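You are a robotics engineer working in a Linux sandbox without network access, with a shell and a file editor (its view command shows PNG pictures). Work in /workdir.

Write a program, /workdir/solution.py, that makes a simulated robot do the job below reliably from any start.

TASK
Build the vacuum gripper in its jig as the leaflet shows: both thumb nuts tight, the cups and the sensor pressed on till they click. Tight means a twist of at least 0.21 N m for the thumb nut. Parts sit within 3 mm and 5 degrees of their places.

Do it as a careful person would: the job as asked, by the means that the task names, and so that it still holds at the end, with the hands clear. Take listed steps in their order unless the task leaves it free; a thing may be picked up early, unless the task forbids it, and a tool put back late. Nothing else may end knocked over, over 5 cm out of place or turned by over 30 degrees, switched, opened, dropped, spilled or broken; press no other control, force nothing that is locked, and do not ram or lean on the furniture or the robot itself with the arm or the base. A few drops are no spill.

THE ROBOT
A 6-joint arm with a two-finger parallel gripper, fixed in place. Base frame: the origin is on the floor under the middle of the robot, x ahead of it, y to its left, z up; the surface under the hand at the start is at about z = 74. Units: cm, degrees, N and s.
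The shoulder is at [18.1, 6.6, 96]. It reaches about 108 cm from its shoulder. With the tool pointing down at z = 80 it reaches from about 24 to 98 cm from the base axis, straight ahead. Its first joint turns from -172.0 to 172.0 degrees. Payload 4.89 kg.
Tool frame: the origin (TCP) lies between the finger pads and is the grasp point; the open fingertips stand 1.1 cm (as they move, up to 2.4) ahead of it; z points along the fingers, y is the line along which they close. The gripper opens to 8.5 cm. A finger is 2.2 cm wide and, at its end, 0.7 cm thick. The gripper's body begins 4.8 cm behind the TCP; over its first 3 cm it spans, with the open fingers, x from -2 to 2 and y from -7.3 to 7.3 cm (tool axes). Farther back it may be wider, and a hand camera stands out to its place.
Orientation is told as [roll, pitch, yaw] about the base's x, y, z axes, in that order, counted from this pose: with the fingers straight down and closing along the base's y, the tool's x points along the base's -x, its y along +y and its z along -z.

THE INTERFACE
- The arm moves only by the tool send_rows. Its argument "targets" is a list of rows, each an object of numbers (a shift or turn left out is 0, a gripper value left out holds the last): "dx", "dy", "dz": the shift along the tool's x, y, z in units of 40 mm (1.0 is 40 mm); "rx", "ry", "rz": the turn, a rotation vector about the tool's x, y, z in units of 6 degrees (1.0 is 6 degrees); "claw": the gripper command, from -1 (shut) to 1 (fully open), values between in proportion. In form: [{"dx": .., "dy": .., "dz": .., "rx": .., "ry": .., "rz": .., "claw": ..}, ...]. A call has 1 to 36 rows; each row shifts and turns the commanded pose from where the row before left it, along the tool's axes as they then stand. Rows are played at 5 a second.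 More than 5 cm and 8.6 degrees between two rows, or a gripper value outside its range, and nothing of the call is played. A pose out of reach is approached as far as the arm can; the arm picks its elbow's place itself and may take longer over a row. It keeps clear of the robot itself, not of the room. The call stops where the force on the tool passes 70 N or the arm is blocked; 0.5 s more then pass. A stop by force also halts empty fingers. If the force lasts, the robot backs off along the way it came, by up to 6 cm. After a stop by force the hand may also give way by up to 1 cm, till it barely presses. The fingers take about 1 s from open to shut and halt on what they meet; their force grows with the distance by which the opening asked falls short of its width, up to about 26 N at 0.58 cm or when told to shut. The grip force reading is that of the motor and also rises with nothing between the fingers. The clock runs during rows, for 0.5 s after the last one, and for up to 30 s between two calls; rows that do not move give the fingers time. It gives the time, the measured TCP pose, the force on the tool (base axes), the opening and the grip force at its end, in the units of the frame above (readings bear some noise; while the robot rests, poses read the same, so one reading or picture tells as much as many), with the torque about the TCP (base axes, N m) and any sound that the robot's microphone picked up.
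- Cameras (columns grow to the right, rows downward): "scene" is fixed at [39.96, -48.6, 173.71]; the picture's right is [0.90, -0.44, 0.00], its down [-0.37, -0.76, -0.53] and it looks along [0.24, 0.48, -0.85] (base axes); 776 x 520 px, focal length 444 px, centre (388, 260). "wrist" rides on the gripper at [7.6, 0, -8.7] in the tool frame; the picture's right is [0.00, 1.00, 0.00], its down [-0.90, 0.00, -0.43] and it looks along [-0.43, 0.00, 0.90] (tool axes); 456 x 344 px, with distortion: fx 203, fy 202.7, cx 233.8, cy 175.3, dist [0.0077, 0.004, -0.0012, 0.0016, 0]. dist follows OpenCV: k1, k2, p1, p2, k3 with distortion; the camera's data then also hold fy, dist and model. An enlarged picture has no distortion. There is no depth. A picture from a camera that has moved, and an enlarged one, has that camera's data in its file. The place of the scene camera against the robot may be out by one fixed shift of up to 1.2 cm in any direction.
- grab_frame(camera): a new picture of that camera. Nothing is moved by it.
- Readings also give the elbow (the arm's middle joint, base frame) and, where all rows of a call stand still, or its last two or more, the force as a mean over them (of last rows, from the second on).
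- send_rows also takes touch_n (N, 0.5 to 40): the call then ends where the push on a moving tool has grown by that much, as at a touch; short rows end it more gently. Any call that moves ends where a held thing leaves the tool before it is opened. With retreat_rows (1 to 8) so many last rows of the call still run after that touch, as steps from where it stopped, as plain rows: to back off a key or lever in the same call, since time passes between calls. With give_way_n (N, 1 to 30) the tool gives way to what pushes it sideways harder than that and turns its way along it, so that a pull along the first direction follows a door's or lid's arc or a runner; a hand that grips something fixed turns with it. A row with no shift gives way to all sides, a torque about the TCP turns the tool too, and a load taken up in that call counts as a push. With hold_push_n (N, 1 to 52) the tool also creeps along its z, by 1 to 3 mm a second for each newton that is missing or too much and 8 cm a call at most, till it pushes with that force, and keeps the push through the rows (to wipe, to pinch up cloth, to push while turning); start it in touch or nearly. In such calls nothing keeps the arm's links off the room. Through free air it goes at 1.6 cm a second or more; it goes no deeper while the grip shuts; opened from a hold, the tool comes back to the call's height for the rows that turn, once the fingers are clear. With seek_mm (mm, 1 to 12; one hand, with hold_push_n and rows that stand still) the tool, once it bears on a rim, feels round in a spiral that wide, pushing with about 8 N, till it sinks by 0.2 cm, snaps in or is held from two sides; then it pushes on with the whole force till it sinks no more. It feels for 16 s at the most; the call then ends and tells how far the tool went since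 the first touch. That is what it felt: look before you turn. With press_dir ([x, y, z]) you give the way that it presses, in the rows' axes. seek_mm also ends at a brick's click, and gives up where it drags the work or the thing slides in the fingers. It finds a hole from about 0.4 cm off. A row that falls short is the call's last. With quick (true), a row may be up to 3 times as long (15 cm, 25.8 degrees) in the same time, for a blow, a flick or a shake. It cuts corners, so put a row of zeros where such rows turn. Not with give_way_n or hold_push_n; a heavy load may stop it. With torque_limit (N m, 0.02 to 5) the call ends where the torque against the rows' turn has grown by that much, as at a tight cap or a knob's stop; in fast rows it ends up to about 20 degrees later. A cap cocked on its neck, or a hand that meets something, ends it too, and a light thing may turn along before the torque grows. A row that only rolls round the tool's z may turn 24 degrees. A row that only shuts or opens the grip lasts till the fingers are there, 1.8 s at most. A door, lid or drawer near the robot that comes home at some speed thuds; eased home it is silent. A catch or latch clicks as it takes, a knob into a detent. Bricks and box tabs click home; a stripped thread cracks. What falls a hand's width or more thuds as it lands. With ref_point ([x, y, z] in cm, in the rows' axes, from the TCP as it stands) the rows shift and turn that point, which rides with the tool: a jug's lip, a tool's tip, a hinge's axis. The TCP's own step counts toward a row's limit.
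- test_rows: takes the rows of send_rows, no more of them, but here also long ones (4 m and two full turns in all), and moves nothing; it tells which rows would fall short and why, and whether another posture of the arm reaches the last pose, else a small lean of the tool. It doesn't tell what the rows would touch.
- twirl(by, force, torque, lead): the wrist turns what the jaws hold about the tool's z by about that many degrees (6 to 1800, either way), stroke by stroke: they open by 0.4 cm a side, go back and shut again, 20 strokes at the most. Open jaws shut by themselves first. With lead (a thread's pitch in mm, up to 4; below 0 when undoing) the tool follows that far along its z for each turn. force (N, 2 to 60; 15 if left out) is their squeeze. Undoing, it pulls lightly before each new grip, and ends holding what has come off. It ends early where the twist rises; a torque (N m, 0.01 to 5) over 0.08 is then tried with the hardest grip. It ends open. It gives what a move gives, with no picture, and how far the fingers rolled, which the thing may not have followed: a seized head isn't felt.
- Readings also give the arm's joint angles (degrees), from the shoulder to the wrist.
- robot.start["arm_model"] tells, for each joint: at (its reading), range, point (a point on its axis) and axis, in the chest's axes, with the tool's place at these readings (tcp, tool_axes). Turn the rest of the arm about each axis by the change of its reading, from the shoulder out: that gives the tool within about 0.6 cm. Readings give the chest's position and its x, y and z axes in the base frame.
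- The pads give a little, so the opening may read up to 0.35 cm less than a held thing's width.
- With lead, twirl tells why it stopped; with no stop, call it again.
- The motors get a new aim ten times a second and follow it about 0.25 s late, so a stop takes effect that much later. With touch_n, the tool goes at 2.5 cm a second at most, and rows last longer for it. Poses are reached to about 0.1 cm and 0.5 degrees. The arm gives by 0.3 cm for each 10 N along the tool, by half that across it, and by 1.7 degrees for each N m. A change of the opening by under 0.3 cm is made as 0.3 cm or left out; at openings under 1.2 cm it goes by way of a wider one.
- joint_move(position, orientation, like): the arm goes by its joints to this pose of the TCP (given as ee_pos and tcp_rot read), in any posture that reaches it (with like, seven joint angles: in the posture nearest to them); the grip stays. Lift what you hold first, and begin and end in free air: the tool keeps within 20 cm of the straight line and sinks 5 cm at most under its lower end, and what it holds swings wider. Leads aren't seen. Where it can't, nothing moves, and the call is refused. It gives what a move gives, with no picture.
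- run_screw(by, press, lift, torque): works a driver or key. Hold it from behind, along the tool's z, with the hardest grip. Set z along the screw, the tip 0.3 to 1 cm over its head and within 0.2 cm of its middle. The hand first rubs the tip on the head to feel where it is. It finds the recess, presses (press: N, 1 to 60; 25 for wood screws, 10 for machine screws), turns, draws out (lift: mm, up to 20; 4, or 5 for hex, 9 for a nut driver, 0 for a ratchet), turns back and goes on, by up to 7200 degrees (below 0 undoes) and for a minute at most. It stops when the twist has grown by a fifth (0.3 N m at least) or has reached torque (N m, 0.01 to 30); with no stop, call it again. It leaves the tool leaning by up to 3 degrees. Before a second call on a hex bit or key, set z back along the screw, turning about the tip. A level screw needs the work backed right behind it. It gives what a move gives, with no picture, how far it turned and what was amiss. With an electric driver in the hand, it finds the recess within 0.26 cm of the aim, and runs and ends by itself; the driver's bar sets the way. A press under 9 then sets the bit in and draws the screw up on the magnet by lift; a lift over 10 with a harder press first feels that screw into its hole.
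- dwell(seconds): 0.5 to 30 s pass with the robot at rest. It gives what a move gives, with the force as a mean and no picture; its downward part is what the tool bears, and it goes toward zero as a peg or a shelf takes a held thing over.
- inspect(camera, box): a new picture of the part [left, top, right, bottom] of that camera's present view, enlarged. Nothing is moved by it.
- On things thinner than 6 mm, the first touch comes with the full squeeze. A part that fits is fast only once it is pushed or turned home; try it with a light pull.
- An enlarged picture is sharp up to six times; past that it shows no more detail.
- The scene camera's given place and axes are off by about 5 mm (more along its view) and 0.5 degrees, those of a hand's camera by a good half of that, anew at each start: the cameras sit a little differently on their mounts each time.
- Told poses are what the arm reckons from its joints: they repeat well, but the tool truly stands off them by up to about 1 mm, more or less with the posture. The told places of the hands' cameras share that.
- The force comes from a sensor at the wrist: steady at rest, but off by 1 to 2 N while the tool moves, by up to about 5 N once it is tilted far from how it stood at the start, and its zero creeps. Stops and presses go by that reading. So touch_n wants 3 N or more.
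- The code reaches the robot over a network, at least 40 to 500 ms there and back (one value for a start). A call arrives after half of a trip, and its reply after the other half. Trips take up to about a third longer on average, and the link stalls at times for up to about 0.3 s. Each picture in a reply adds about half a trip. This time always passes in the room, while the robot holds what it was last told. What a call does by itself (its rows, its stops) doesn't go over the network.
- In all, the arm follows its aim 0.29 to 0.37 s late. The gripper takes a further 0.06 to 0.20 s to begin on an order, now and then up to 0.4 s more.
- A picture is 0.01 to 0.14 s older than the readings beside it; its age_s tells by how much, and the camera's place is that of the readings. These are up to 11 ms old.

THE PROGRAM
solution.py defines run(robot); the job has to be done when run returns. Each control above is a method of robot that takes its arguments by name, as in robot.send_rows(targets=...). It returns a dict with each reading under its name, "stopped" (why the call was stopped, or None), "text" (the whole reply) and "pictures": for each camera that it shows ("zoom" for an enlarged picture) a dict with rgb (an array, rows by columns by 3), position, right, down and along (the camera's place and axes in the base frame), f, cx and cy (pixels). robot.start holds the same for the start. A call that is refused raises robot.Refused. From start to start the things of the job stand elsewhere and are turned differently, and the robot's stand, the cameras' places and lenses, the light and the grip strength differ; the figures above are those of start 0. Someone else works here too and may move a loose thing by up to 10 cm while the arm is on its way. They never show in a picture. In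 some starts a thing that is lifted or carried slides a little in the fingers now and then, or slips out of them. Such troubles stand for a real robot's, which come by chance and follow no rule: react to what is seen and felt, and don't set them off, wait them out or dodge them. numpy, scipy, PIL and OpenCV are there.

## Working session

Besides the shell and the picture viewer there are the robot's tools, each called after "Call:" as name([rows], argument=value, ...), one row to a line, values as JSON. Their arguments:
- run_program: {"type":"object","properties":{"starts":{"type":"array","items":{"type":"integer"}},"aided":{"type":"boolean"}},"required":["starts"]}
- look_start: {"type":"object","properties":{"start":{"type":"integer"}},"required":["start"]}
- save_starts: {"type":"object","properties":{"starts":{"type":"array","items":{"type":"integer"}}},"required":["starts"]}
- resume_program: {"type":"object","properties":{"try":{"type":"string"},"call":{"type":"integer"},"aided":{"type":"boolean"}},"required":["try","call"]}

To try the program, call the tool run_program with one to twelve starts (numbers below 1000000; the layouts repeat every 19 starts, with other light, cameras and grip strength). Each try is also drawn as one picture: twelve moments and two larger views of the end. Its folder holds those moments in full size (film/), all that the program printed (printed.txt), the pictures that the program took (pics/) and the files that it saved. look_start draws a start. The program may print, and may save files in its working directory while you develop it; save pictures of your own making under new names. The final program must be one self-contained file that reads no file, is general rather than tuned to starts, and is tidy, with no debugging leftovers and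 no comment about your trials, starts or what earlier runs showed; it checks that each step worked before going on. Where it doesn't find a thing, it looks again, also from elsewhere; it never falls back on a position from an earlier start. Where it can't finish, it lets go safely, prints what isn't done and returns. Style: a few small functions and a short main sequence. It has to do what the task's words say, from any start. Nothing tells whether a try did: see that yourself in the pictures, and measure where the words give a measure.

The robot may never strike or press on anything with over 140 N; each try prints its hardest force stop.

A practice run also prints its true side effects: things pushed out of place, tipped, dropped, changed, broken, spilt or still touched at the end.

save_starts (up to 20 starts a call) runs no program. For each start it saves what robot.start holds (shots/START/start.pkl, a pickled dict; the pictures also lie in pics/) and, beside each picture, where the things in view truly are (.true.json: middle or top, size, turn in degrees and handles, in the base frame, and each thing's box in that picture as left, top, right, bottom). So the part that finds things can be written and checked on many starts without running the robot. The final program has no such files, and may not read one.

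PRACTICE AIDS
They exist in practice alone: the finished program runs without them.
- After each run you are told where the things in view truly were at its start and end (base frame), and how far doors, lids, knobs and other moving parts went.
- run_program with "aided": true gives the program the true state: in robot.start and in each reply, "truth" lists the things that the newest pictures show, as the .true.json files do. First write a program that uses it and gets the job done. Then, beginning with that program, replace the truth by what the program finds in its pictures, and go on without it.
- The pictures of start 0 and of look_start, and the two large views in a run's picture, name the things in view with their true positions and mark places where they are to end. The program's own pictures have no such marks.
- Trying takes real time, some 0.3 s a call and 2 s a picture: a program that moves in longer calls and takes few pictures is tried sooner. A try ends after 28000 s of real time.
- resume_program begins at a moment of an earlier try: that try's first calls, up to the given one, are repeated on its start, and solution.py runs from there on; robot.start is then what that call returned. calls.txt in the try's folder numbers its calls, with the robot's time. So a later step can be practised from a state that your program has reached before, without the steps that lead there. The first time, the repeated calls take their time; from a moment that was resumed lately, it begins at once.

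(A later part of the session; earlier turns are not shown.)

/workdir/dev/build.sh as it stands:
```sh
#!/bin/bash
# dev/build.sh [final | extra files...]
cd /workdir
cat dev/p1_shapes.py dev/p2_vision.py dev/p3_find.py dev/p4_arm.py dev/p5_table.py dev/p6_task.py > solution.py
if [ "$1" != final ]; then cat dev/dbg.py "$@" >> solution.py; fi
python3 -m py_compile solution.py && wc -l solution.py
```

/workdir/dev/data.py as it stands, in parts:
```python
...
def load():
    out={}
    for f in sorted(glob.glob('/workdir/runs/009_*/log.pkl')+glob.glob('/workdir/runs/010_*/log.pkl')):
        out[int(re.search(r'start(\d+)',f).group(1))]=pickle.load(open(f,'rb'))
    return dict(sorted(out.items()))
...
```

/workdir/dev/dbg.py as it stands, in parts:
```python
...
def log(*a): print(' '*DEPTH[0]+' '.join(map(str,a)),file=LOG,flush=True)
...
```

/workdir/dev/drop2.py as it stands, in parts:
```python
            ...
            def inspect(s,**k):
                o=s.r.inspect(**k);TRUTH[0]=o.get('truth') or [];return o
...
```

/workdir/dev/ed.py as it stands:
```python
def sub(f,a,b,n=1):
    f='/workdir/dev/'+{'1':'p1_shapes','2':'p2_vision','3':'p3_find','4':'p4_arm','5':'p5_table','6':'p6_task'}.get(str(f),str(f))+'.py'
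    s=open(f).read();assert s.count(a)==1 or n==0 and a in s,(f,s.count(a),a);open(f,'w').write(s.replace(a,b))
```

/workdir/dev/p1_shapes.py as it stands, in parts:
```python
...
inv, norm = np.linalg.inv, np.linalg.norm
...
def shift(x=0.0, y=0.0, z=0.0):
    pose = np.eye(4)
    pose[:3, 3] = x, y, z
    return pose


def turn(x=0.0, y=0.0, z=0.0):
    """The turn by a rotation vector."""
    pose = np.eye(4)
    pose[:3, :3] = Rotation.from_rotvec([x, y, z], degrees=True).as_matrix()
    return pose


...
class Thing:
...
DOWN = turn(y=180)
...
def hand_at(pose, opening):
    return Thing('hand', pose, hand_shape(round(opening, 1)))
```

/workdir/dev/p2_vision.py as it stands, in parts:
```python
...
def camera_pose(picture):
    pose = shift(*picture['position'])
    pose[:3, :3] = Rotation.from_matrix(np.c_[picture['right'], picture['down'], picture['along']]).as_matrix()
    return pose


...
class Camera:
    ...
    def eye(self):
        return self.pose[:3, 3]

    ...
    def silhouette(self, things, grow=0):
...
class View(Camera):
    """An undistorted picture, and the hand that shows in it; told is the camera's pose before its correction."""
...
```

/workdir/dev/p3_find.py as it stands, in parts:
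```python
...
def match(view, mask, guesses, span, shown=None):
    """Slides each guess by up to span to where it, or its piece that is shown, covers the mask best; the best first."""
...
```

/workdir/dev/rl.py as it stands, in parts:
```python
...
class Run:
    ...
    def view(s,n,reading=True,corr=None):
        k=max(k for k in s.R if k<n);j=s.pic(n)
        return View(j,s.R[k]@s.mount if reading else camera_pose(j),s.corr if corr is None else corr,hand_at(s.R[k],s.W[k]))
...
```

```bash
cd /workdir; ls runs/034_start143 runs/034_start143/pics; cat runs/034_start143/log.txt | cut -c1-200; cat dev/mont.py dev/rl.py
```

```text
runs/034_start143:
calls.txt
film
film.png
log.txt
pics
printed.txt
solution.py

runs/034_start143/pics:
000_scene.json
000_scene.png
000_wrist.json
000_wrist.png
003_zoom.json
003_zoom.png
006_zoom.json
006_zoom.png
009_zoom.json
009_zoom.png
011_zoom.json
011_zoom.png
014_zoom.json
014_zoom.png
. 0 (49.01 -33.02 105.83|0.0 -0.0 0.0) F[0. 0. 0.] w8.51 t0.0 
. 1 (49.02 -32.99 109.98|0.0 -0.0 0.0) F[-0.1 -0.2 -0.1] w8.51 t1.1 
. 2 (71.31 -0.01 112.65|-0.1 0.2 0.0) F[-0.2 -0.2  0.2] w8.51 t4.4 
. 4 (65.44 -25.02 112.57|0.1 0.0 -0.0) F[-0.1  0.4  0.2] w8.51 t7.4 
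. 6 (65.31 25.10 112.67|0.0 -0.0 0.0) F[-0.3 -0.2 -0.1] w8.51 t12.4 
. 8 (84.36 0.13 112.82|0.0 -0.0 0.0) F[ 0.  -0.3 -0.6] w8.51 t16.3 
. 10 (54.37 0.07 112.50|0.0 -0.0 0.0) F[ 0.3 -0.2 -0.4] w8.51 t19.5 
. 12 (54.46 -0.01 104.02|0.0 -0.1 0.0) F[-0.6  0.1  0.2] w8.51 t22.2 
import sys,cv2,numpy as np
def mont(files,out,cols=3,scale=1.0,gamma=1.0,label=True):
    ims=[]
    for f in files:
        im=cv2.imread(f) if isinstance(f,str) else f
        if gamma!=1: im=((im/255.)**gamma*255).astype(np.uint8)
        im=cv2.resize(im,None,fx=scale,fy=scale,interpolation=cv2.INTER_CUBIC if scale>1 else cv2.INTER_AREA)
        if isinstance(f,str) and label: cv2.putText(im,f.split('/')[-1][:-4],(4,16),0,.5,(0,0,255),1)
        ims.append(im)
    h=max(i.shape[0] for i in ims);w=max(i.shape[1] for i in ims)
    cols=min(cols,len(ims));rows=-(-len(ims)//cols)
    M=np.zeros((rows*h,cols*w,3),np.uint8)
    for k,i in enumerate(ims): M[k//cols*h:k//cols*h+i.shape[0],k%cols*w:k%cols*w+i.shape[1]]=i
    cv2.imwrite(out,M)
if __name__=='__main__':
    mont(sys.argv[4:],'tmp/v.png',int(sys.argv[1]),float(sys.argv[2]),float(sys.argv[3]))
"""offline access to a run: Run(dir).view(call) etc."""
import re,json,sys,os,pickle,glob,numpy as np
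exec(''.join(open(f).read() for f in sorted(glob.glob('/workdir/dev/p[1-9]_*.py'))))
np.set_printoptions(precision=2,suppress=True,linewidth=200)
def ps(T): return '(%.2f %.2f %.2f|%.1f %.1f %.1f)'%(*T[:3,3],*Rotation.from_matrix(T[:3,:3]).as_euler('xyz',degrees=True))
import warnings;warnings.simplefilter('ignore')
class Run:
    def __init__(s,name):
        s.d=d='/workdir/runs/%s/'%name;s.R={};s.W={};s.lines=open(d+'log.txt').read().split('\n');s.D={};last=0
        for l in s.lines:
            m=re.match(r'\s*\. (\d+) \((\S+) (\S+) (\S+)\|(\S+) (\S+) (\S+)\).* w([\d.]+) t',l)
            if m:
                v=list(map(float,m.groups()[1:]));last=int(m[1]);s.R[last]=shift(*v[:3])@turn(z=v[5])@turn(y=v[4])@turn(x=v[3])@DOWN;s.W[last]=v[6]
            for k in re.findall(r' d(\d\d\d)\b',l): s.D[int(k)]=last+1
        s.P=dict(zip([int(l.split()[0]) for l in open(d+'calls.txt') if 'inspect' in l],sorted(glob.glob(d+'pics/*_zoom.json'),key=lambda f:int(os.path.basename(f).split('_')[0]))))
        s.st=s.state(int(sorted(glob.glob(d+"state*.pkl"))[0][-6:-4]));s.mount,s.corr,s.level=s.st['mount'],s.st['corr'],s.st['level']
    def state(s,k):
        st=pickle.load(open(s.d+'state%02d.pkl'%k,'rb'))
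        for n in('fixtures','built','loose'):
            L=[]
            for kind,pose,merit in st.get(n,()): t=Thing(kind,pose);t.merit=merit;L.append(t)
            st[n]=L
        return st
    def pic(s,n):
        j=json.load(open(s.P[n]));j['rgb']=cv2.imread(s.P[n][:-4]+'png')[:,:,::-1];return j
    def view(s,n,reading=True,corr=None):
        k=max(k for k in s.R if k<n);j=s.pic(n)
        return View(j,s.R[k]@s.mount if reading else camera_pose(j),s.corr if corr is None else corr,hand_at(s.R[k],s.W[k]))
def draw(view,things,scale=1.5):
    im=cv2.resize(((view.image[:,:,::-1].clip(0,255)/255.)**.8*255).astype(np.uint8),None,fx=scale,fy=scale,interpolation=cv2.INTER_CUBIC)
    for k,(t,o) in enumerate(things):
        U=view.outline(t,o)[1]
        for u in U: cv2.circle(im,tuple(np.round(((u+.5)*scale-.5)*8).astype(int).tolist()),8,[(0,0,255),(255,0,255),(0,255,255)][k%3],-1,cv2.LINE_AA,3)
    return im
```

```bash
cd /workdir && python3 dev/mont.py 3 1 1 runs/034_start143/pics/000_wrist.png runs/034_start143/pics/0{03,06,09,11,14}_zoom.png
```

```text
(no output)
```

View /workdir/tmp/v.png

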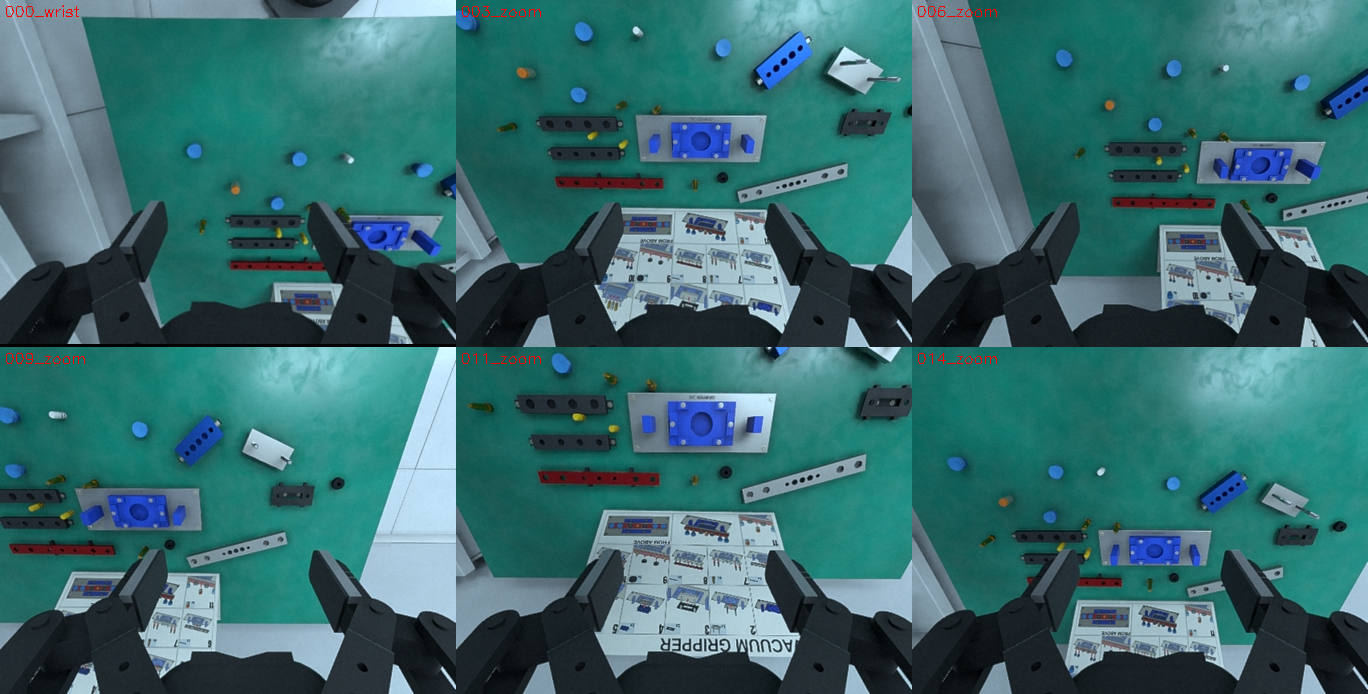

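```bash
cd /workdir && cat > tmp/t_cast.py <<'E'
import sys;sys.path.insert(0,'dev')
from rl import *
def stats(f):
    im=cv2.GaussianBlur(cv2.imread(f)[:,:,::-1].astype(np.float32),(0,0),.8)
    logs=np.log(im+3);red,blue,light=logs[...,0]-logs[...,1],logs[...,2]-logs[...,1],logs[...,1]
    green=(red<-.4)&(blue>-.5)&(blue<.05)
    hand=np.zeros(green.shape,bool);hand[-30:-3,190:290]=1
    vio=(blue>.6)
    return [np.median(red[green]),np.median(blue[green]),np.exp(np.median(light[green])),green.mean(),np.median(red[hand]),np.median(blue[hand]),np.exp(np.median(light[hand])),np.median(red[vio]),np.median(blue[vio])]
rows=[]
for d in sorted(glob.glob('runs/0*_start*')):
    if not os.path.exists(d+'/log.txt') or int(d[5:8]) not in (12,14,20,21,25,28,29,34): continue
    fs=sorted(glob.glob(d+'/pics/*_zoom.png'))
    if fs: rows.append((stats(fs[0]),d[5:]))
for s,d in sorted(rows,key=lambda r:r[0][7]): print(d.ljust(14),np.array(s))
E
python3 tmp/t_cast.py
```

```text
034_start143   [ -1.25  -0.07 115.07   0.54  -0.27   0.11  37.45  -0.69   0.89]
025_start78    [ -1.15  -0.14 102.96   0.42  -0.14   0.01  31.05  -0.64   0.95]
020_start65    [ -1.11  -0.12 135.32   0.5   -0.13   0.04  42.27  -0.6    0.89]
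020_start63    [ -1.08  -0.13 107.75   0.58  -0.03  -0.   132.52  -0.56   0.84]
029_start108   [ -1.12  -0.11 105.63   0.55  -0.11   0.07  33.31  -0.56   0.92]
028_start97    [ -1.05  -0.13 136.09   0.41  -0.06   0.04  46.52  -0.55   0.94]
020_start64    [-1.12 -0.16 94.1   0.51 -0.09  0.01 30.04 -0.55  0.86]
021_start68    [ -1.09  -0.14 140.07   0.57  -0.09   0.02  48.49  -0.54   0.8 ]
028_start104   [-1.07 -0.13 97.42  0.52 -0.05  0.04 39.31 -0.54  0.95]
028_start103   [ -1.05  -0.17 125.55   0.49  -0.07  -0.01  40.44  -0.54   0.86]
034_start141   [ -1.    -0.24  94.06   0.5    0.02  -0.1  173.94  -0.53   0.82]
025_start84    [ -1.03  -0.17 135.75   0.49  -0.03  -0.02  47.49  -0.53   0.85]
020_start59    [ -1.02  -0.2  113.43   0.41  -0.04  -0.06  37.19  -0.53   0.89]
034_start136   [ -1.08  -0.18 109.94   0.51  -0.08  -0.01  33.39  -0.52   0.92]
025_start83    [ -1.05  -0.22 103.11   0.51  -0.05  -0.06  37.9   -0.52   0.82]
025_start91    [ -1.08  -0.16 110.85   0.52  -0.08   0.01  31.86  -0.52   0.86]
034_start135   [ -1.02  -0.2  120.13   0.41  -0.01  -0.04  40.05  -0.52   0.89]
034_start144   [ -1.07  -0.19 117.77   0.57  -0.02  -0.03 104.32  -0.52   0.8 ]
028_start100   [-1.15 -0.06 97.72  0.53 -0.1   0.1  34.38 -0.51  0.94]
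014_start38    [ -1.14  -0.18  93.27   0.53  -0.04  -0.05 146.51  -0.51   0.88]
029_start107   [ -1.03  -0.21 129.88   0.56  -0.02  -0.05  42.78  -0.51   0.84]
034_start139   [ -1.04  -0.2  150.66   0.54  -0.04  -0.04  45.63  -0.51   0.81]
021_start77    [-1.11 -0.17 75.99  0.48  0.01 -0.04 26.12 -0.5   0.87]
014_start39    [ -1.06  -0.16 128.3    0.48  -0.06  -0.02  44.22  -0.49   0.83]
029_start112   [ -1.09  -0.16 103.11   0.54  -0.06  -0.01  37.7   -0.49   0.87]
020_start66    [ -1.02  -0.21 121.61   0.48  -0.05  -0.05  41.71  -0.49   0.86]
021_start72    [ -1.03  -0.16 110.99   0.52   0.03  -0.03 167.76  -0.49   0.84]
034_start133   [ -1.1   -0.11 106.57   0.52  -0.1    0.06  35.64  -0.49   0.93]
021_start73    [ -1.05  -0.16 119.28   0.51  -0.06  -0.    42.75  -0.49   0.85]
021_start85    [ -1.03  -0.22 127.29   0.48   0.03  -0.07 118.73  -0.48   0.84]
012_start19    [ -1.04  -0.19 103.28   0.53  -0.03  -0.02  41.    -0.48   0.89]
028_start102   [ -1.03  -0.19 115.81   0.5   -0.05  -0.03  38.04  -0.48   0.85]
021_start74    [ -1.1   -0.19 108.41   0.52  -0.08  -0.04  33.92  -0.48   0.84]
012_start26    [ -1.05  -0.11 139.2    0.51  -0.05   0.05  48.68  -0.48   0.9 ]
029_start110   [ -1.02  -0.18 151.46   0.52  -0.03  -0.04  51.12  -0.47   0.85]
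025_start94    [ -1.09  -0.17 135.46   0.53  -0.1   -0.01  41.72  -0.47   0.85]
028_start105   [ -1.06  -0.14 118.2    0.53   0.01  -0.01 204.29  -0.46   0.88]
014_start45    [ -0.95  -0.18 107.52   0.51   0.02  -0.01  48.86  -0.46   0.84]
029_start115   [ -1.06  -0.17 106.94   0.47  -0.07  -0.02  32.88  -0.46   0.83]
028_start106   [ -1.02  -0.22 104.21   0.55   0.04  -0.06  32.97  -0.46   0.8 ]
021_start69    [ -0.99  -0.19 125.28   0.55   0.02  -0.03  40.56  -0.46   0.86]
021_start71    [ -1.1   -0.13 103.56   0.47  -0.1    0.02  34.17  -0.46   0.88]
028_start101   [ -0.98  -0.23 132.13   0.54   0.06  -0.09 208.75  -0.45   0.8 ]
029_start121   [ -1.02  -0.18 106.33   0.49  -0.01  -0.01  35.48  -0.45   0.86]
029_start132   [ -1.07  -0.16 125.43   0.53  -0.06   0.01  41.84  -0.45   0.88]
025_start81    [-1.06 -0.14 98.29  0.54 -0.02  0.03 38.41 -0.45  0.89]
021_start70    [ -1.01  -0.21 119.48   0.54   0.04  -0.07  36.3   -0.45   0.82]
020_start61    [ -1.1   -0.19 122.6    0.51  -0.09  -0.02  38.27  -0.45   0.84]
025_start93    [ -1.06  -0.23 116.01   0.52  -0.02  -0.07  36.24  -0.45   0.8 ]
028_start99    [ -1.07  -0.15 112.93   0.51  -0.04   0.    39.37  -0.44   0.87]
012_start36    [ -1.05  -0.17 120.87   0.52  -0.05  -0.01  38.61  -0.44   0.84]
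034_start142   [ -0.98  -0.21 116.57   0.48   0.01  -0.06  40.8   -0.44   0.85]
020_start62    [ -1.04  -0.2  123.94   0.52  -0.05  -0.05  45.31  -0.44   0.82]
020_start60    [ -0.99  -0.2  124.19   0.49   0.04  -0.05 165.86  -0.44   0.87]
029_start109   [-1.07 -0.21 98.95  0.46 -0.08 -0.06 31.06 -0.44  0.81]
021_start67    [ -1.05  -0.05 116.31   0.5   -0.06   0.12  33.48  -0.44   0.95]
029_start111   [ -1.02  -0.15 115.65   0.5   -0.03   0.01  38.6   -0.44   0.87]
012_start30    [ -1.03  -0.19 118.26   0.6    0.03  -0.04 127.02  -0.44   0.81]
029_start131   [ -1.04  -0.19 117.38   0.51  -0.04  -0.04  36.58  -0.43   0.82]
028_start98    [ -0.97  -0.18 101.73   0.51   0.04  -0.01  44.23  -0.43   0.92]
034_start134   [ -1.    -0.21 120.76   0.47  -0.02  -0.06  40.42  -0.43   0.8 ]
028_start95    [ -1.06  -0.19 116.61   0.51  -0.05  -0.03  40.02  -0.43   0.84]
029_start113   [-1.08 -0.15 97.94  0.53 -0.04  0.02 29.32 -0.42  0.91]
034_start138   [-1.05 -0.17 98.33  0.51 -0.02 -0.01 31.94 -0.42  0.86]
021_start76    [ -1.03  -0.17 108.03   0.52   0.02  -0.05 186.34  -0.42   0.88]
025_start87    [ -0.99  -0.21 133.84   0.59   0.03  -0.04  55.45  -0.41   0.77]
029_start114   [ -1.06  -0.21  92.41   0.51   0.04  -0.07 141.76  -0.41   0.85]
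014_start55    [ -0.97  -0.22 118.5    0.52   0.05  -0.08  48.15  -0.4    0.81]
021_start75    [ -1.01  -0.26 135.21   0.52  -0.03  -0.11  39.57  -0.38   0.78]
028_start96    [ -0.97  -0.24 123.21   0.46   0.03  -0.09  42.43  -0.37   0.78]
034_start137   [ -1.01  -0.23 115.22   0.49   0.01  -0.06  35.67  -0.36   0.81]
034_start140   [ -0.91  -0.25 111.3    0.49   0.13  -0.11  51.79  -0.33   0.81]
```

```bash
cd /workdir && cat > tmp/t_cast2.py <<'E'
import sys;sys.path.insert(0,'dev')
from rl import *
def lg(im):
    logs=np.log(im.clip(0)+3);return logs[...,0]-logs[...,1],logs[...,2]-logs[...,1],logs[...,1]
def tab(im):
    red,blue,light=lg(im);green=(red<-.55)&(blue>-.5)&(blue<.15)
    return np.array([np.median(red[green]),np.median(blue[green]),np.exp(np.median(light[green])),green.mean()]) if green.sum()>500 else np.full(4,np.nan)
for name in ['034_start140','025_start78','020_start65','028_start100','021_start67','034_start137','021_start77']:
    r=Run(name);ks=sorted(r.P)
    T=np.array([tab(r.view(k).image) for k in ks])
    j=cv2.GaussianBlur(cv2.imread(r.d+'pics/000_wrist.png')[:,:,::-1].astype(np.float32),(0,0),.8)
    print(name,'start',tab(j),'first',T[0],'survey',np.median(T[1:9],0))
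    for c,n in enumerate(('red','blue','light')): print('   ',n,np.nanpercentile(T[:,c],[0,2,10,50,90,98,100]))
E
python3 tmp/t_cast2.py
```

```text
034_start140 start [ -0.93  -0.25 123.65   0.54] first [ -0.92  -0.25 110.89   0.46] survey [ -0.94  -0.25 114.89   0.65]
    red [-1.15 -1.02 -0.94 -0.86 -0.75 -0.7  -0.65]
    blue [-0.26 -0.26 -0.25 -0.25 -0.24 -0.24 -0.23]
    light [ 78.41  84.99  94.82 106.94 124.92 136.38 141.24]
025_start78 start [ -1.13  -0.14 126.01   0.5 ] first [ -1.16  -0.14 101.81   0.4 ] survey [ -1.14  -0.14 110.76   0.66]
    red [-1.48 -1.25 -1.19 -1.1  -0.94 -0.77 -0.73]
    blue [-0.15 -0.15 -0.14 -0.14 -0.13 -0.12 -0.12]
    light [ 66.75  76.2   85.32  99.52 117.1  132.08 138.71]
020_start65 start [ -1.19  -0.12 145.06   0.49] first [ -1.12  -0.12 133.14   0.47] survey [ -1.13  -0.12 137.45   0.71]
    red [-1.32 -1.21 -1.18 -1.06 -0.95 -0.79 -0.59]
    blue [-0.13 -0.13 -0.13 -0.12 -0.11 -0.09 -0.06]
    light [ 74.86  95.7  104.37 121.95 141.5  153.93 162.54]
028_start100 start [ -1.23  -0.06 112.64   0.45] first [-1.16 -0.06 97.2   0.5 ] survey [ -1.19  -0.06 101.91   0.71]
    red [-1.51 -1.28 -1.23 -1.15 -0.98 -0.8  -0.61]
    blue [-0.07 -0.07 -0.06 -0.06 -0.05 -0.03 -0.01]
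    light [ 80.48  81.51  85.23  94.29 108.26 112.86 119.59]
021_start67 start [ -1.07  -0.05 110.77   0.61] first [ -1.06  -0.05 115.77   0.48] survey [ -1.09  -0.05 112.47   0.66]
    red [-1.4  -1.19 -1.14 -1.06 -0.91 -0.8  -0.7 ]
    blue [-0.06 -0.06 -0.06 -0.05 -0.04 -0.03 -0.02]
    light [ 58.84  78.19  88.5  102.91 118.23 128.26 143.43]
034_start137 start [ -1.    -0.23 127.87   0.43] first [ -1.02  -0.23 114.74   0.47] survey [ -1.02  -0.23 121.     0.65]
    red [-1.41 -1.1  -1.07 -0.97 -0.86 -0.74 -0.66]
    blue [-0.24 -0.23 -0.23 -0.22 -0.21 -0.21 -0.21]
    light [ 79.61  82.65  96.48 114.47 127.89 138.   140.99]
021_start77 start [-1.11 -0.17 85.73  0.53] first [-1.12 -0.17 75.56  0.46] survey [-1.14 -0.17 84.94  0.69]
    red [-1.44 -1.25 -1.18 -1.09 -0.92 -0.76 -0.69]
    blue [-0.18 -0.18 -0.18 -0.17 -0.16 -0.15 -0.14]
    light [ 47.63  56.66  67.98  77.93  89.52  94.79 103.86]
```

```bash
cd /workdir && cat > tmp/t_cast3.py <<'E'
import sys;sys.path.insert(0,'dev')
from rl import *
def col(im,m,off=0):
    p=im[m].clip(1)+off;return np.array([np.median(np.log(p[:,0]/p[:,1])),np.median(np.log(p[:,2]/p[:,1])),np.median(p[:,1])])
rows=[];names=[]
for d in sorted(glob.glob('runs/0*_start*')):
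    if not os.path.exists(d+'/state00.pkl') or int(d[5:8]) not in (14,20,21,25,28,29,34): continue
    r=Run(d[5:]);ks=sorted(r.P);st=r.st;jig=st['fixtures'][0]
    v=r.view(ks[0]);hand=cv2.erode(v.silhouette([v.hand]).astype(np.uint8),np.ones((9,9)))>0
    logs=np.log(v.image.clip(0)+3);red,blue=logs[...,0]-logs[...,1],logs[...,2]-logs[...,1]
    green=(red<-.55)&(blue>-.5)&(blue<.15)
    row=[col(v.image,hand&~green&(v.image[...,1]<90)),col(v.image,green,3)]
    P=[];N=[]
    for k in ks[9:15]:
        v=r.view(k);nest=v.silhouette([Thing('nest',jig.pose)]);plate=v.silhouette([jig])&~v.silhouette([Thing('nest',jig.pose),v.hand],4)
        P.append(col(v.image,plate,3));N.append(col(v.image,nest&~v.silhouette([v.hand],3),3))
    row+=[np.median(P,0),np.median(N,0)]
    rows.append(np.concatenate(row));names.append(d[5:])
A=np.array(rows);np.save('tmp/cast.npy',A)
L='hr hb hg tr tb tg pr pb pg nr nb ng'.split()
for i,l in enumerate(L): print(l,'%.3f %.3f'%(A[:,i].mean(),A[:,i].std()),np.percentile(A[:,i],[0,100]))
for t in (6,7,9,10):
    for p in ([0],[3],[4],[1],[0,1],[3,4],[0,3]):
        X=np.c_[A[:,p],np.ones(len(A))];c=np.linalg.lstsq(X,A[:,t],rcond=None)[0];print(L[t],[L[i] for i in p],c,'res %.3f'%(A[:,t]-X@c).std())
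v=r.view(ks[0]);cv2.imwrite('tmp/v.png',np.where(hand[...,None],v.image[...,::-1]*2,v.image[...,::-1]*.5).clip(0,255).astype(np.uint8))
E
python3 tmp/t_cast3.py
```

```text
hr -0.030 0.048 [-0.13  0.13]
hb -0.017 0.050 [-0.12  0.14]
hg 35.440 5.373 [21.44 52.25]
tr -1.056 0.048 [-1.16 -0.92]
tb -0.178 0.040 [-0.26 -0.05]
tg 114.462 14.222 [ 75.56 150.79]
pr nan nan [nan nan]
pb nan nan [nan nan]
pg nan nan [nan nan]
nr nan nan [nan nan]
nb nan nan [nan nan]
ng nan nan [nan nan]
pr ['hr'] [nan nan] res nan
pr ['tr'] [nan nan] res nan
pr ['tb'] [nan nan] res nan
pr ['hb'] [nan nan] res nan
pr ['hr', 'hb'] [nan nan nan] res nan
pr ['tr', 'tb'] [nan nan nan] res nan
pr ['hr', 'tr'] [nan nan nan] res nan
pb ['hr'] [nan nan] res nan
pb ['tr'] [nan nan] res nan
pb ['tb'] [nan nan] res nan
pb ['hb'] [nan nan] res nan
pb ['hr', 'hb'] [nan nan nan] res nan
pb ['tr', 'tb'] [nan nan nan] res nan
pb ['hr', 'tr'] [nan nan nan] res nan
nr ['hr'] [nan nan] res nan
nr ['tr'] [nan nan] res nan
nr ['tb'] [nan nan] res nan
nr ['hb'] [nan nan] res nan
nr ['hr', 'hb'] [nan nan nan] res nan
nr ['tr', 'tb'] [nan nan nan] res nan
nr ['hr', 'tr'] [nan nan nan] res nan
nb ['hr'] [nan nan] res nan
nb ['tr'] [nan nan] res nan
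nb ['tb'] [nan nan] res nan
nb ['hb'] [nan nan] res nan
nb ['hr', 'hb'] [nan nan nan] res nan
nb ['tr', 'tb'] [nan nan nan] res nan
nb ['hr', 'tr'] [nan nan nan] res nan
```

```bash
cd /workdir && python3 - <<'E'
import numpy as np
np.set_printoptions(precision=2,suppress=True,linewidth=200)
A=np.load('tmp/cast.npy');print(np.isnan(A).any(1).sum(),len(A));A=A[~np.isnan(A).any(1)]
L='hr hb hg tr tb tg pr pb pg nr nb ng'.split()
for i,l in enumerate(L): print(l,'%.3f %.3f'%(A[:,i].mean(),A[:,i].std()),np.percentile(A[:,i],[0,100]))
for t in (6,7,9,10):
    for p in ([0],[3],[4],[1],[0,1],[3,4],[0,3]):
        X=np.c_[A[:,p],np.ones(len(A))];c=np.linalg.lstsq(X,A[:,t],rcond=None)[0];print(L[t],[L[i] for i in p],c,'res %.3f'%(A[:,t]-X@c).std())
E
```

```text
1 67
hr -0.028 0.047 [-0.13  0.13]
hb -0.018 0.049 [-0.12  0.14]
hg 35.373 5.386 [21.44 52.25]
tr -1.055 0.048 [-1.16 -0.92]
tb -0.179 0.040 [-0.26 -0.05]
tg 114.179 14.141 [ 75.56 150.79]
pr 0.018 0.034 [-0.05  0.15]
pb -0.025 0.036 [-0.11  0.09]
pg 132.877 13.311 [101.97 157.74]
nr -0.396 0.047 [-0.51 -0.25]
nb 0.861 0.045 [0.75 0.99]
ng 75.865 8.184 [55.95 92.56]
pr ['hr'] [0.7  0.04] res 0.008
pr ['tr'] [0.62 0.67] res 0.017
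pr ['tb'] [-0.53 -0.08] res 0.027
pr ['hb'] [-0.42  0.01] res 0.027
pr ['hr', 'hb'] [ 0.7  -0.01  0.04] res 0.008
pr ['tr', 'tb'] [ 0.56 -0.12  0.59] res 0.016
pr ['hr', 'tr'] [ 0.84 -0.14 -0.11] res 0.007
pb ['hr'] [-0.49 -0.04] res 0.028
pb ['tr'] [-0.47 -0.52] res 0.029
pb ['tb'] [0.91 0.14] res 0.003
pb ['hb'] [ 0.73 -0.01] res 0.005
pb ['hr', 'hb'] [-0.03  0.71 -0.01] res 0.005
pb ['tr', 'tb'] [-0.03  0.89  0.11] res 0.003
pb ['hr', 'tr'] [-0.29 -0.21 -0.25] res 0.028
nr ['hr'] [ 0.79 -0.37] res 0.029
nr ['tr'] [0.67 0.31] res 0.035
nr ['tb'] [-0.72 -0.52] res 0.038
nr ['hb'] [-0.57 -0.41] res 0.038
nr ['hr', 'hb'] [ 0.68 -0.18 -0.38] res 0.028
nr ['tr', 'tb'] [ 0.49 -0.36  0.05] res 0.033
nr ['hr', 'tr'] [ 1.13 -0.36 -0.75] res 0.028
nb ['hr'] [-0.5   0.85] res 0.038
nb ['tr'] [-0.49  0.34] res 0.038
nb ['tb'] [1.03 1.05] res 0.017
nb ['hb'] [0.83 0.88] res 0.017
nb ['hr', 'hb'] [0.05 0.86 0.88] res 0.017
nb ['tr', 'tb'] [0.04 1.06 1.09] res 0.017
nb ['hr', 'tr'] [-0.24 -0.27  0.57] res 0.037
```

View /workdir/tmp/v.png

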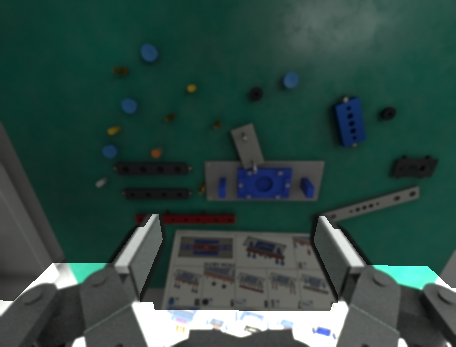

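```bash
cd /workdir && cat > tmp/t_cast4.py <<'E'
import sys;sys.path.insert(0,'dev')
from rl import *
def balance(d,opening=8.5):
    j=json.load(open(d+'/pics/000_wrist.json'));j['rgb']=cv2.imread(d+'/pics/000_wrist.png')[:,:,::-1]
    l=open(d+'/log.txt').readline();v=list(map(float,re.match(r'\s*\. (\d+) \((\S+) (\S+) (\S+)\|(\S+) (\S+) (\S+)\)',l).groups()[1:]))
    P=shift(*v[:3])@turn(z=v[5])@turn(y=v[4])@turn(x=v[3])@DOWN
    view=View(j,camera_pose(j),np.eye(4),hand_at(P,opening))
    p=np.log(view.image[view.silhouette([view.hand])].clip(0)+3)
    p=p[p.sum(1)<np.median(p.sum(1))*9]
    return np.median(p-p[:,1:2],0)
if __name__=='__main__':
    out={};print(balance('runs/034_start143'))
    for d in sorted(glob.glob('runs/0*_start*')):
        if not os.path.exists(d+'/state00.pkl') or int(d[5:8]) not in (14,20,21,25,28,29,34): continue
        r=Run(d[5:]);ks=sorted(r.P);st=r.st;jig=st['fixtures'][0];D={'hand':balance(d)}
        things=[Thing('nest',jig.pose),jig]+[p for p in st['loose'] if p.merit>1.5]
        for k in ks[1:15]:
            v=r.view(k);h=v.silhouette([v.hand],2);logs=np.log(v.image.clip(0)+3);F=np.dstack([logs[...,0]-logs[...,1],logs[...,2]-logs[...,1],logs[...,1]])
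            green=(F[...,0]<-.4)&(F[...,1]>-.5)&(F[...,1]<.05)
            if not green.any(): continue
            F[...,2]-=np.median(F[...,2][green])
            D.setdefault('table',[]).append(F[green&~h][::200])
            for t in things:
                m=v.silhouette([Thing('sensor_cap',t.pose) if t.kind=='sensor' else t])
                if t.kind=='jig': m&=~v.silhouette([things[0]],3)
                m=(cv2.erode(m.astype(np.uint8),np.ones((3,3)))>0)&~h
                D.setdefault(t.kind,[]).append(F[m][::5])
        out[d[5:]]={k:np.vstack(x) if k!='hand' else x for k,x in D.items()}
    pickle.dump(out,open('tmp/cast4.pkl','wb'))
E
python3 tmp/t_cast4.py; cat > tmp/t_cast5.py <<'E'
import pickle,numpy as np
np.set_printoptions(precision=2,suppress=True,linewidth=200)
O=pickle.load(open('tmp/cast4.pkl','rb'));H=np.array([o['hand'] for o in O.values()]);print(H.mean(0),H.std(0),H.min(0),H.max(0))
for kind in 'jig table nest manifold cup keeper sensor ejector stem filter beam flange gasket nut'.split():
    ks=[k for k,o in O.items() if kind in o and len(o[kind])>20];h=np.array([O[k]['hand'] for k in ks])
    M=np.array([np.median(O[k][kind],0) for k in ks]);s=kind.ljust(9)
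    for c,hc in((0,0),(1,2)):
        X=np.c_[h[:,hc],np.ones(len(h))];co=np.linalg.lstsq(X,M[:,c],rcond=None)[0]
        A=np.concatenate([O[k][kind][:,c]-.8*O[k]['hand'][hc] for k in ks])
        s+=' | slope %.2f res %.3f pct %s'%(co[0],(M[:,c]-X@co).std(),np.percentile(A,[5,15,50,85,95]))
    print(s,'| L',np.percentile(np.concatenate([O[k][kind][:,2] for k in ks]),[5,50,95]))
E
python3 tmp/t_cast5.py
```

```text
[-0.22  0.    0.11]
[-0.01  0.   -0.02] [0.04 0.   0.04] [-0.1  0.  -0.1] [0.13 0.   0.13]
jig       | slope 0.76 res 0.010 pct [-0.02  0.01  0.03  0.04  0.05] | slope 0.81 res 0.007 pct [-0.04 -0.03 -0.01  0.04  0.12] | L [-0.24  0.18  0.73]
table     | slope 0.95 res 0.022 pct [-1.36 -1.22 -1.03 -0.83 -0.55] | slope 0.90 res 0.006 pct [-0.19 -0.18 -0.17 -0.14 -0.11] | L [-0.37  0.    0.17]
nest      | slope 0.90 res 0.024 pct [-0.59 -0.52 -0.39 -0.18 -0.06] | slope 0.92 res 0.017 pct [0.45 0.67 0.88 0.95 1.  ] | L [-1.11 -0.41  0.07]
manifold  | slope 1.06 res 0.038 pct [-1.93 -1.47 -0.84 -0.68 -0.33] | slope 1.00 res 0.045 pct [0.04 0.47 0.72 0.77 1.03] | L [-1.84 -0.68  0.19]
cup       | slope 0.84 res 0.027 pct [-0.84 -0.74 -0.67 -0.53 -0.46] | slope 0.85 res 0.012 pct [0.31 0.34 0.39 0.42 0.44] | L [-0.73  0.14  0.26]
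keeper    | slope 0.54 res 0.055 pct [-0.17  0.94  1.63  1.76  1.82] | slope 1.22 res 0.019 pct [-0.18 -0.08  0.09  0.15  0.18] | L [-1.99 -1.49 -0.9 ]
sensor    | slope 0.61 res 0.121 pct [0.23 0.49 0.6  0.63 0.65] | slope 0.74 res 0.149 pct [-1.02 -0.95 -0.82 -0.57 -0.37] | L [-0.47 -0.06  0.15]
ejector   | slope 0.57 res 0.045 pct [-0.21  0.03  0.17  0.2   0.22] | slope 0.80 res 0.146 pct [-1.92 -1.7  -1.32 -0.85 -0.58] | L [-0.69  0.09  0.48]
stem      | slope 0.81 res 0.111 pct [-1.09 -0.79 -0.14  0.2   0.28] | slope 1.09 res 0.093 pct [-1.62 -1.4  -1.05 -0.62 -0.32] | L [-0.94 -0.59  0.03]
filter    | slope 0.73 res 0.035 pct [-0.26 -0.14 -0.01  0.03  0.03] | slope 0.87 res 0.008 pct [-0.08 -0.04 -0.02 -0.    0.01] | L [-0.45  0.29  0.69]
beam      | slope 0.76 res 0.010 pct [-0.41 -0.13  0.02  0.04  0.05] | slope 0.81 res 0.006 pct [-0.13 -0.07 -0.03 -0.02 -0.01] | L [-0.64  0.18  0.43]
flange    | slope 0.70 res 0.014 pct [-0.51 -0.05  0.02  0.04  0.05] | slope 0.82 res 0.008 pct [-0.12 -0.04 -0.02 -0.    0.03] | L [-0.47  0.21  0.81]
gasket    | slope 0.87 res 0.012 pct [-0.53 -0.16  0.01  0.03  0.05] | slope 0.96 res 0.006 pct [-0.11 -0.04  0.01  0.03  0.04] | L [-1.29 -0.89 -0.65]
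nut       | slope 0.97 res 0.041 pct [-1.22 -0.73 -0.05  0.    0.02] | slope 0.99 res 0.014 pct [-0.18 -0.11  0.06  0.09  0.11] | L [-2.25 -1.21 -0.38]
```

```bash
cd /workdir && cat dev/ed.py && python3 - <<'E'
import sys;sys.path.insert(0,'dev')
from ed import sub
sub(3,"violet=(-.42, .3, .5, 9, -9, 9)","violet=(-.62, .3, .5, 9, -9, 9)")
sub(3,'''def paints(view):''','''def white_balance(view):
    """The gains that take the colour cast out of a camera's pictures, judged by the hand, which is dark grey."""
    logs = np.log(view.image[view.silhouette([view.hand])] + 3)
    return np.exp(-.85 * np.median(logs - logs[:, 1:2], axis=0))


def paints(view):''')
sub(4,'''        self.mount, self.correction = inv(exact) @ camera_pose(self.lens), np.eye(4)
''','''        self.mount, self.correction = inv(exact) @ camera_pose(self.lens), np.eye(4)
        self.gains = white_balance(self.view(self.lens, 1))
''')
sub(4,'''    def picture(self, left=0''','''    def view(self, picture, gains):
        balanced = dict(picture, rgb=picture['rgb'] * gains)
        return View(balanced, self.pose @ self.mount, self.correction, hand_at(self.pose, self.opening))

    def picture(self, left=0''')
sub(4,'''        picture = self.robot.inspect(camera='wrist', box=box)['pictures']['zoom']
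        return View(picture, self.pose @ self.mount, self.correction, hand_at(self.pose, self.opening))
''','''        return self.view(self.robot.inspect(camera='wrist', box=box)['pictures']['zoom'], self.gains)
''')
E
dev/build.sh; ls shots 2>/dev/null | head -30; cat runs/034_start143/pics/000_wrist.json; cat tmp/t_d33.py
```

```text
def sub(f,a,b,n=1):
    f='/workdir/dev/'+{'1':'p1_shapes','2':'p2_vision','3':'p3_find','4':'p4_arm','5':'p5_table','6':'p6_task'}.get(str(f),str(f))+'.py'
    s=open(f).read();assert s.count(a)==1 or n==0 and a in s,(f,s.count(a),a);open(f,'w').write(s.replace(a,b))
1714 solution.py
0
1
10
11
12
13
14
15
16
17
18
2
3
4
5
6
7
8
9
{"position": [41.33, -33.07, 114.44], "right": [0.0009, 1.0, -0.0004], "down": [0.902, -0.0007, 0.4318], "along": [0.4318, -0.0007, -0.902], "f": 203.0, "cx": 233.8, "cy": 175.3, "fy": 202.7, "dist": [0.0077, 0.004, -0.0012, 0.0016, 0], "model": "radial", "age_s": 0.079}exec(open('dev/rl.py').read())
import time
_id=identify;VERB=[0]
def identify(*a):
    p=_id(*a)
    if VERB[0]: print('      id',a[2],len(a[4]),ps(p.pose),'%.2f'%p.merit)
    return p
def test(run,done,ds,kinds=None):
    r=Run(run);st=r.state(done)
    fixed=st['fixtures']+[Thing(s.kind,st['stack']@shift(s.x,0,s.z)) for s in STEPS[:done]]
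    for d in ds:
        t0=time.time();v=r.view(r.D[d]);F=detect(v,r.level,fixed,kinds or {s.kind for s in STEPS[done:]})
        print(run,d,'%.1fs'%(time.time()-t0),' '.join('%s%s %.2f'%(p.kind,ps(p.pose),p.merit) for p in F),flush=True)
if __name__=='__main__':
    test('033_start2',10,(237,249,251,252),{'stem'})
    test('033_start3',4,(74,80,89,90,91),{'filter'})
    test('033_start4',18,range(601,620))
    VERB[0]=1;test('033_start3',13,(311,312),{'nut'})
```

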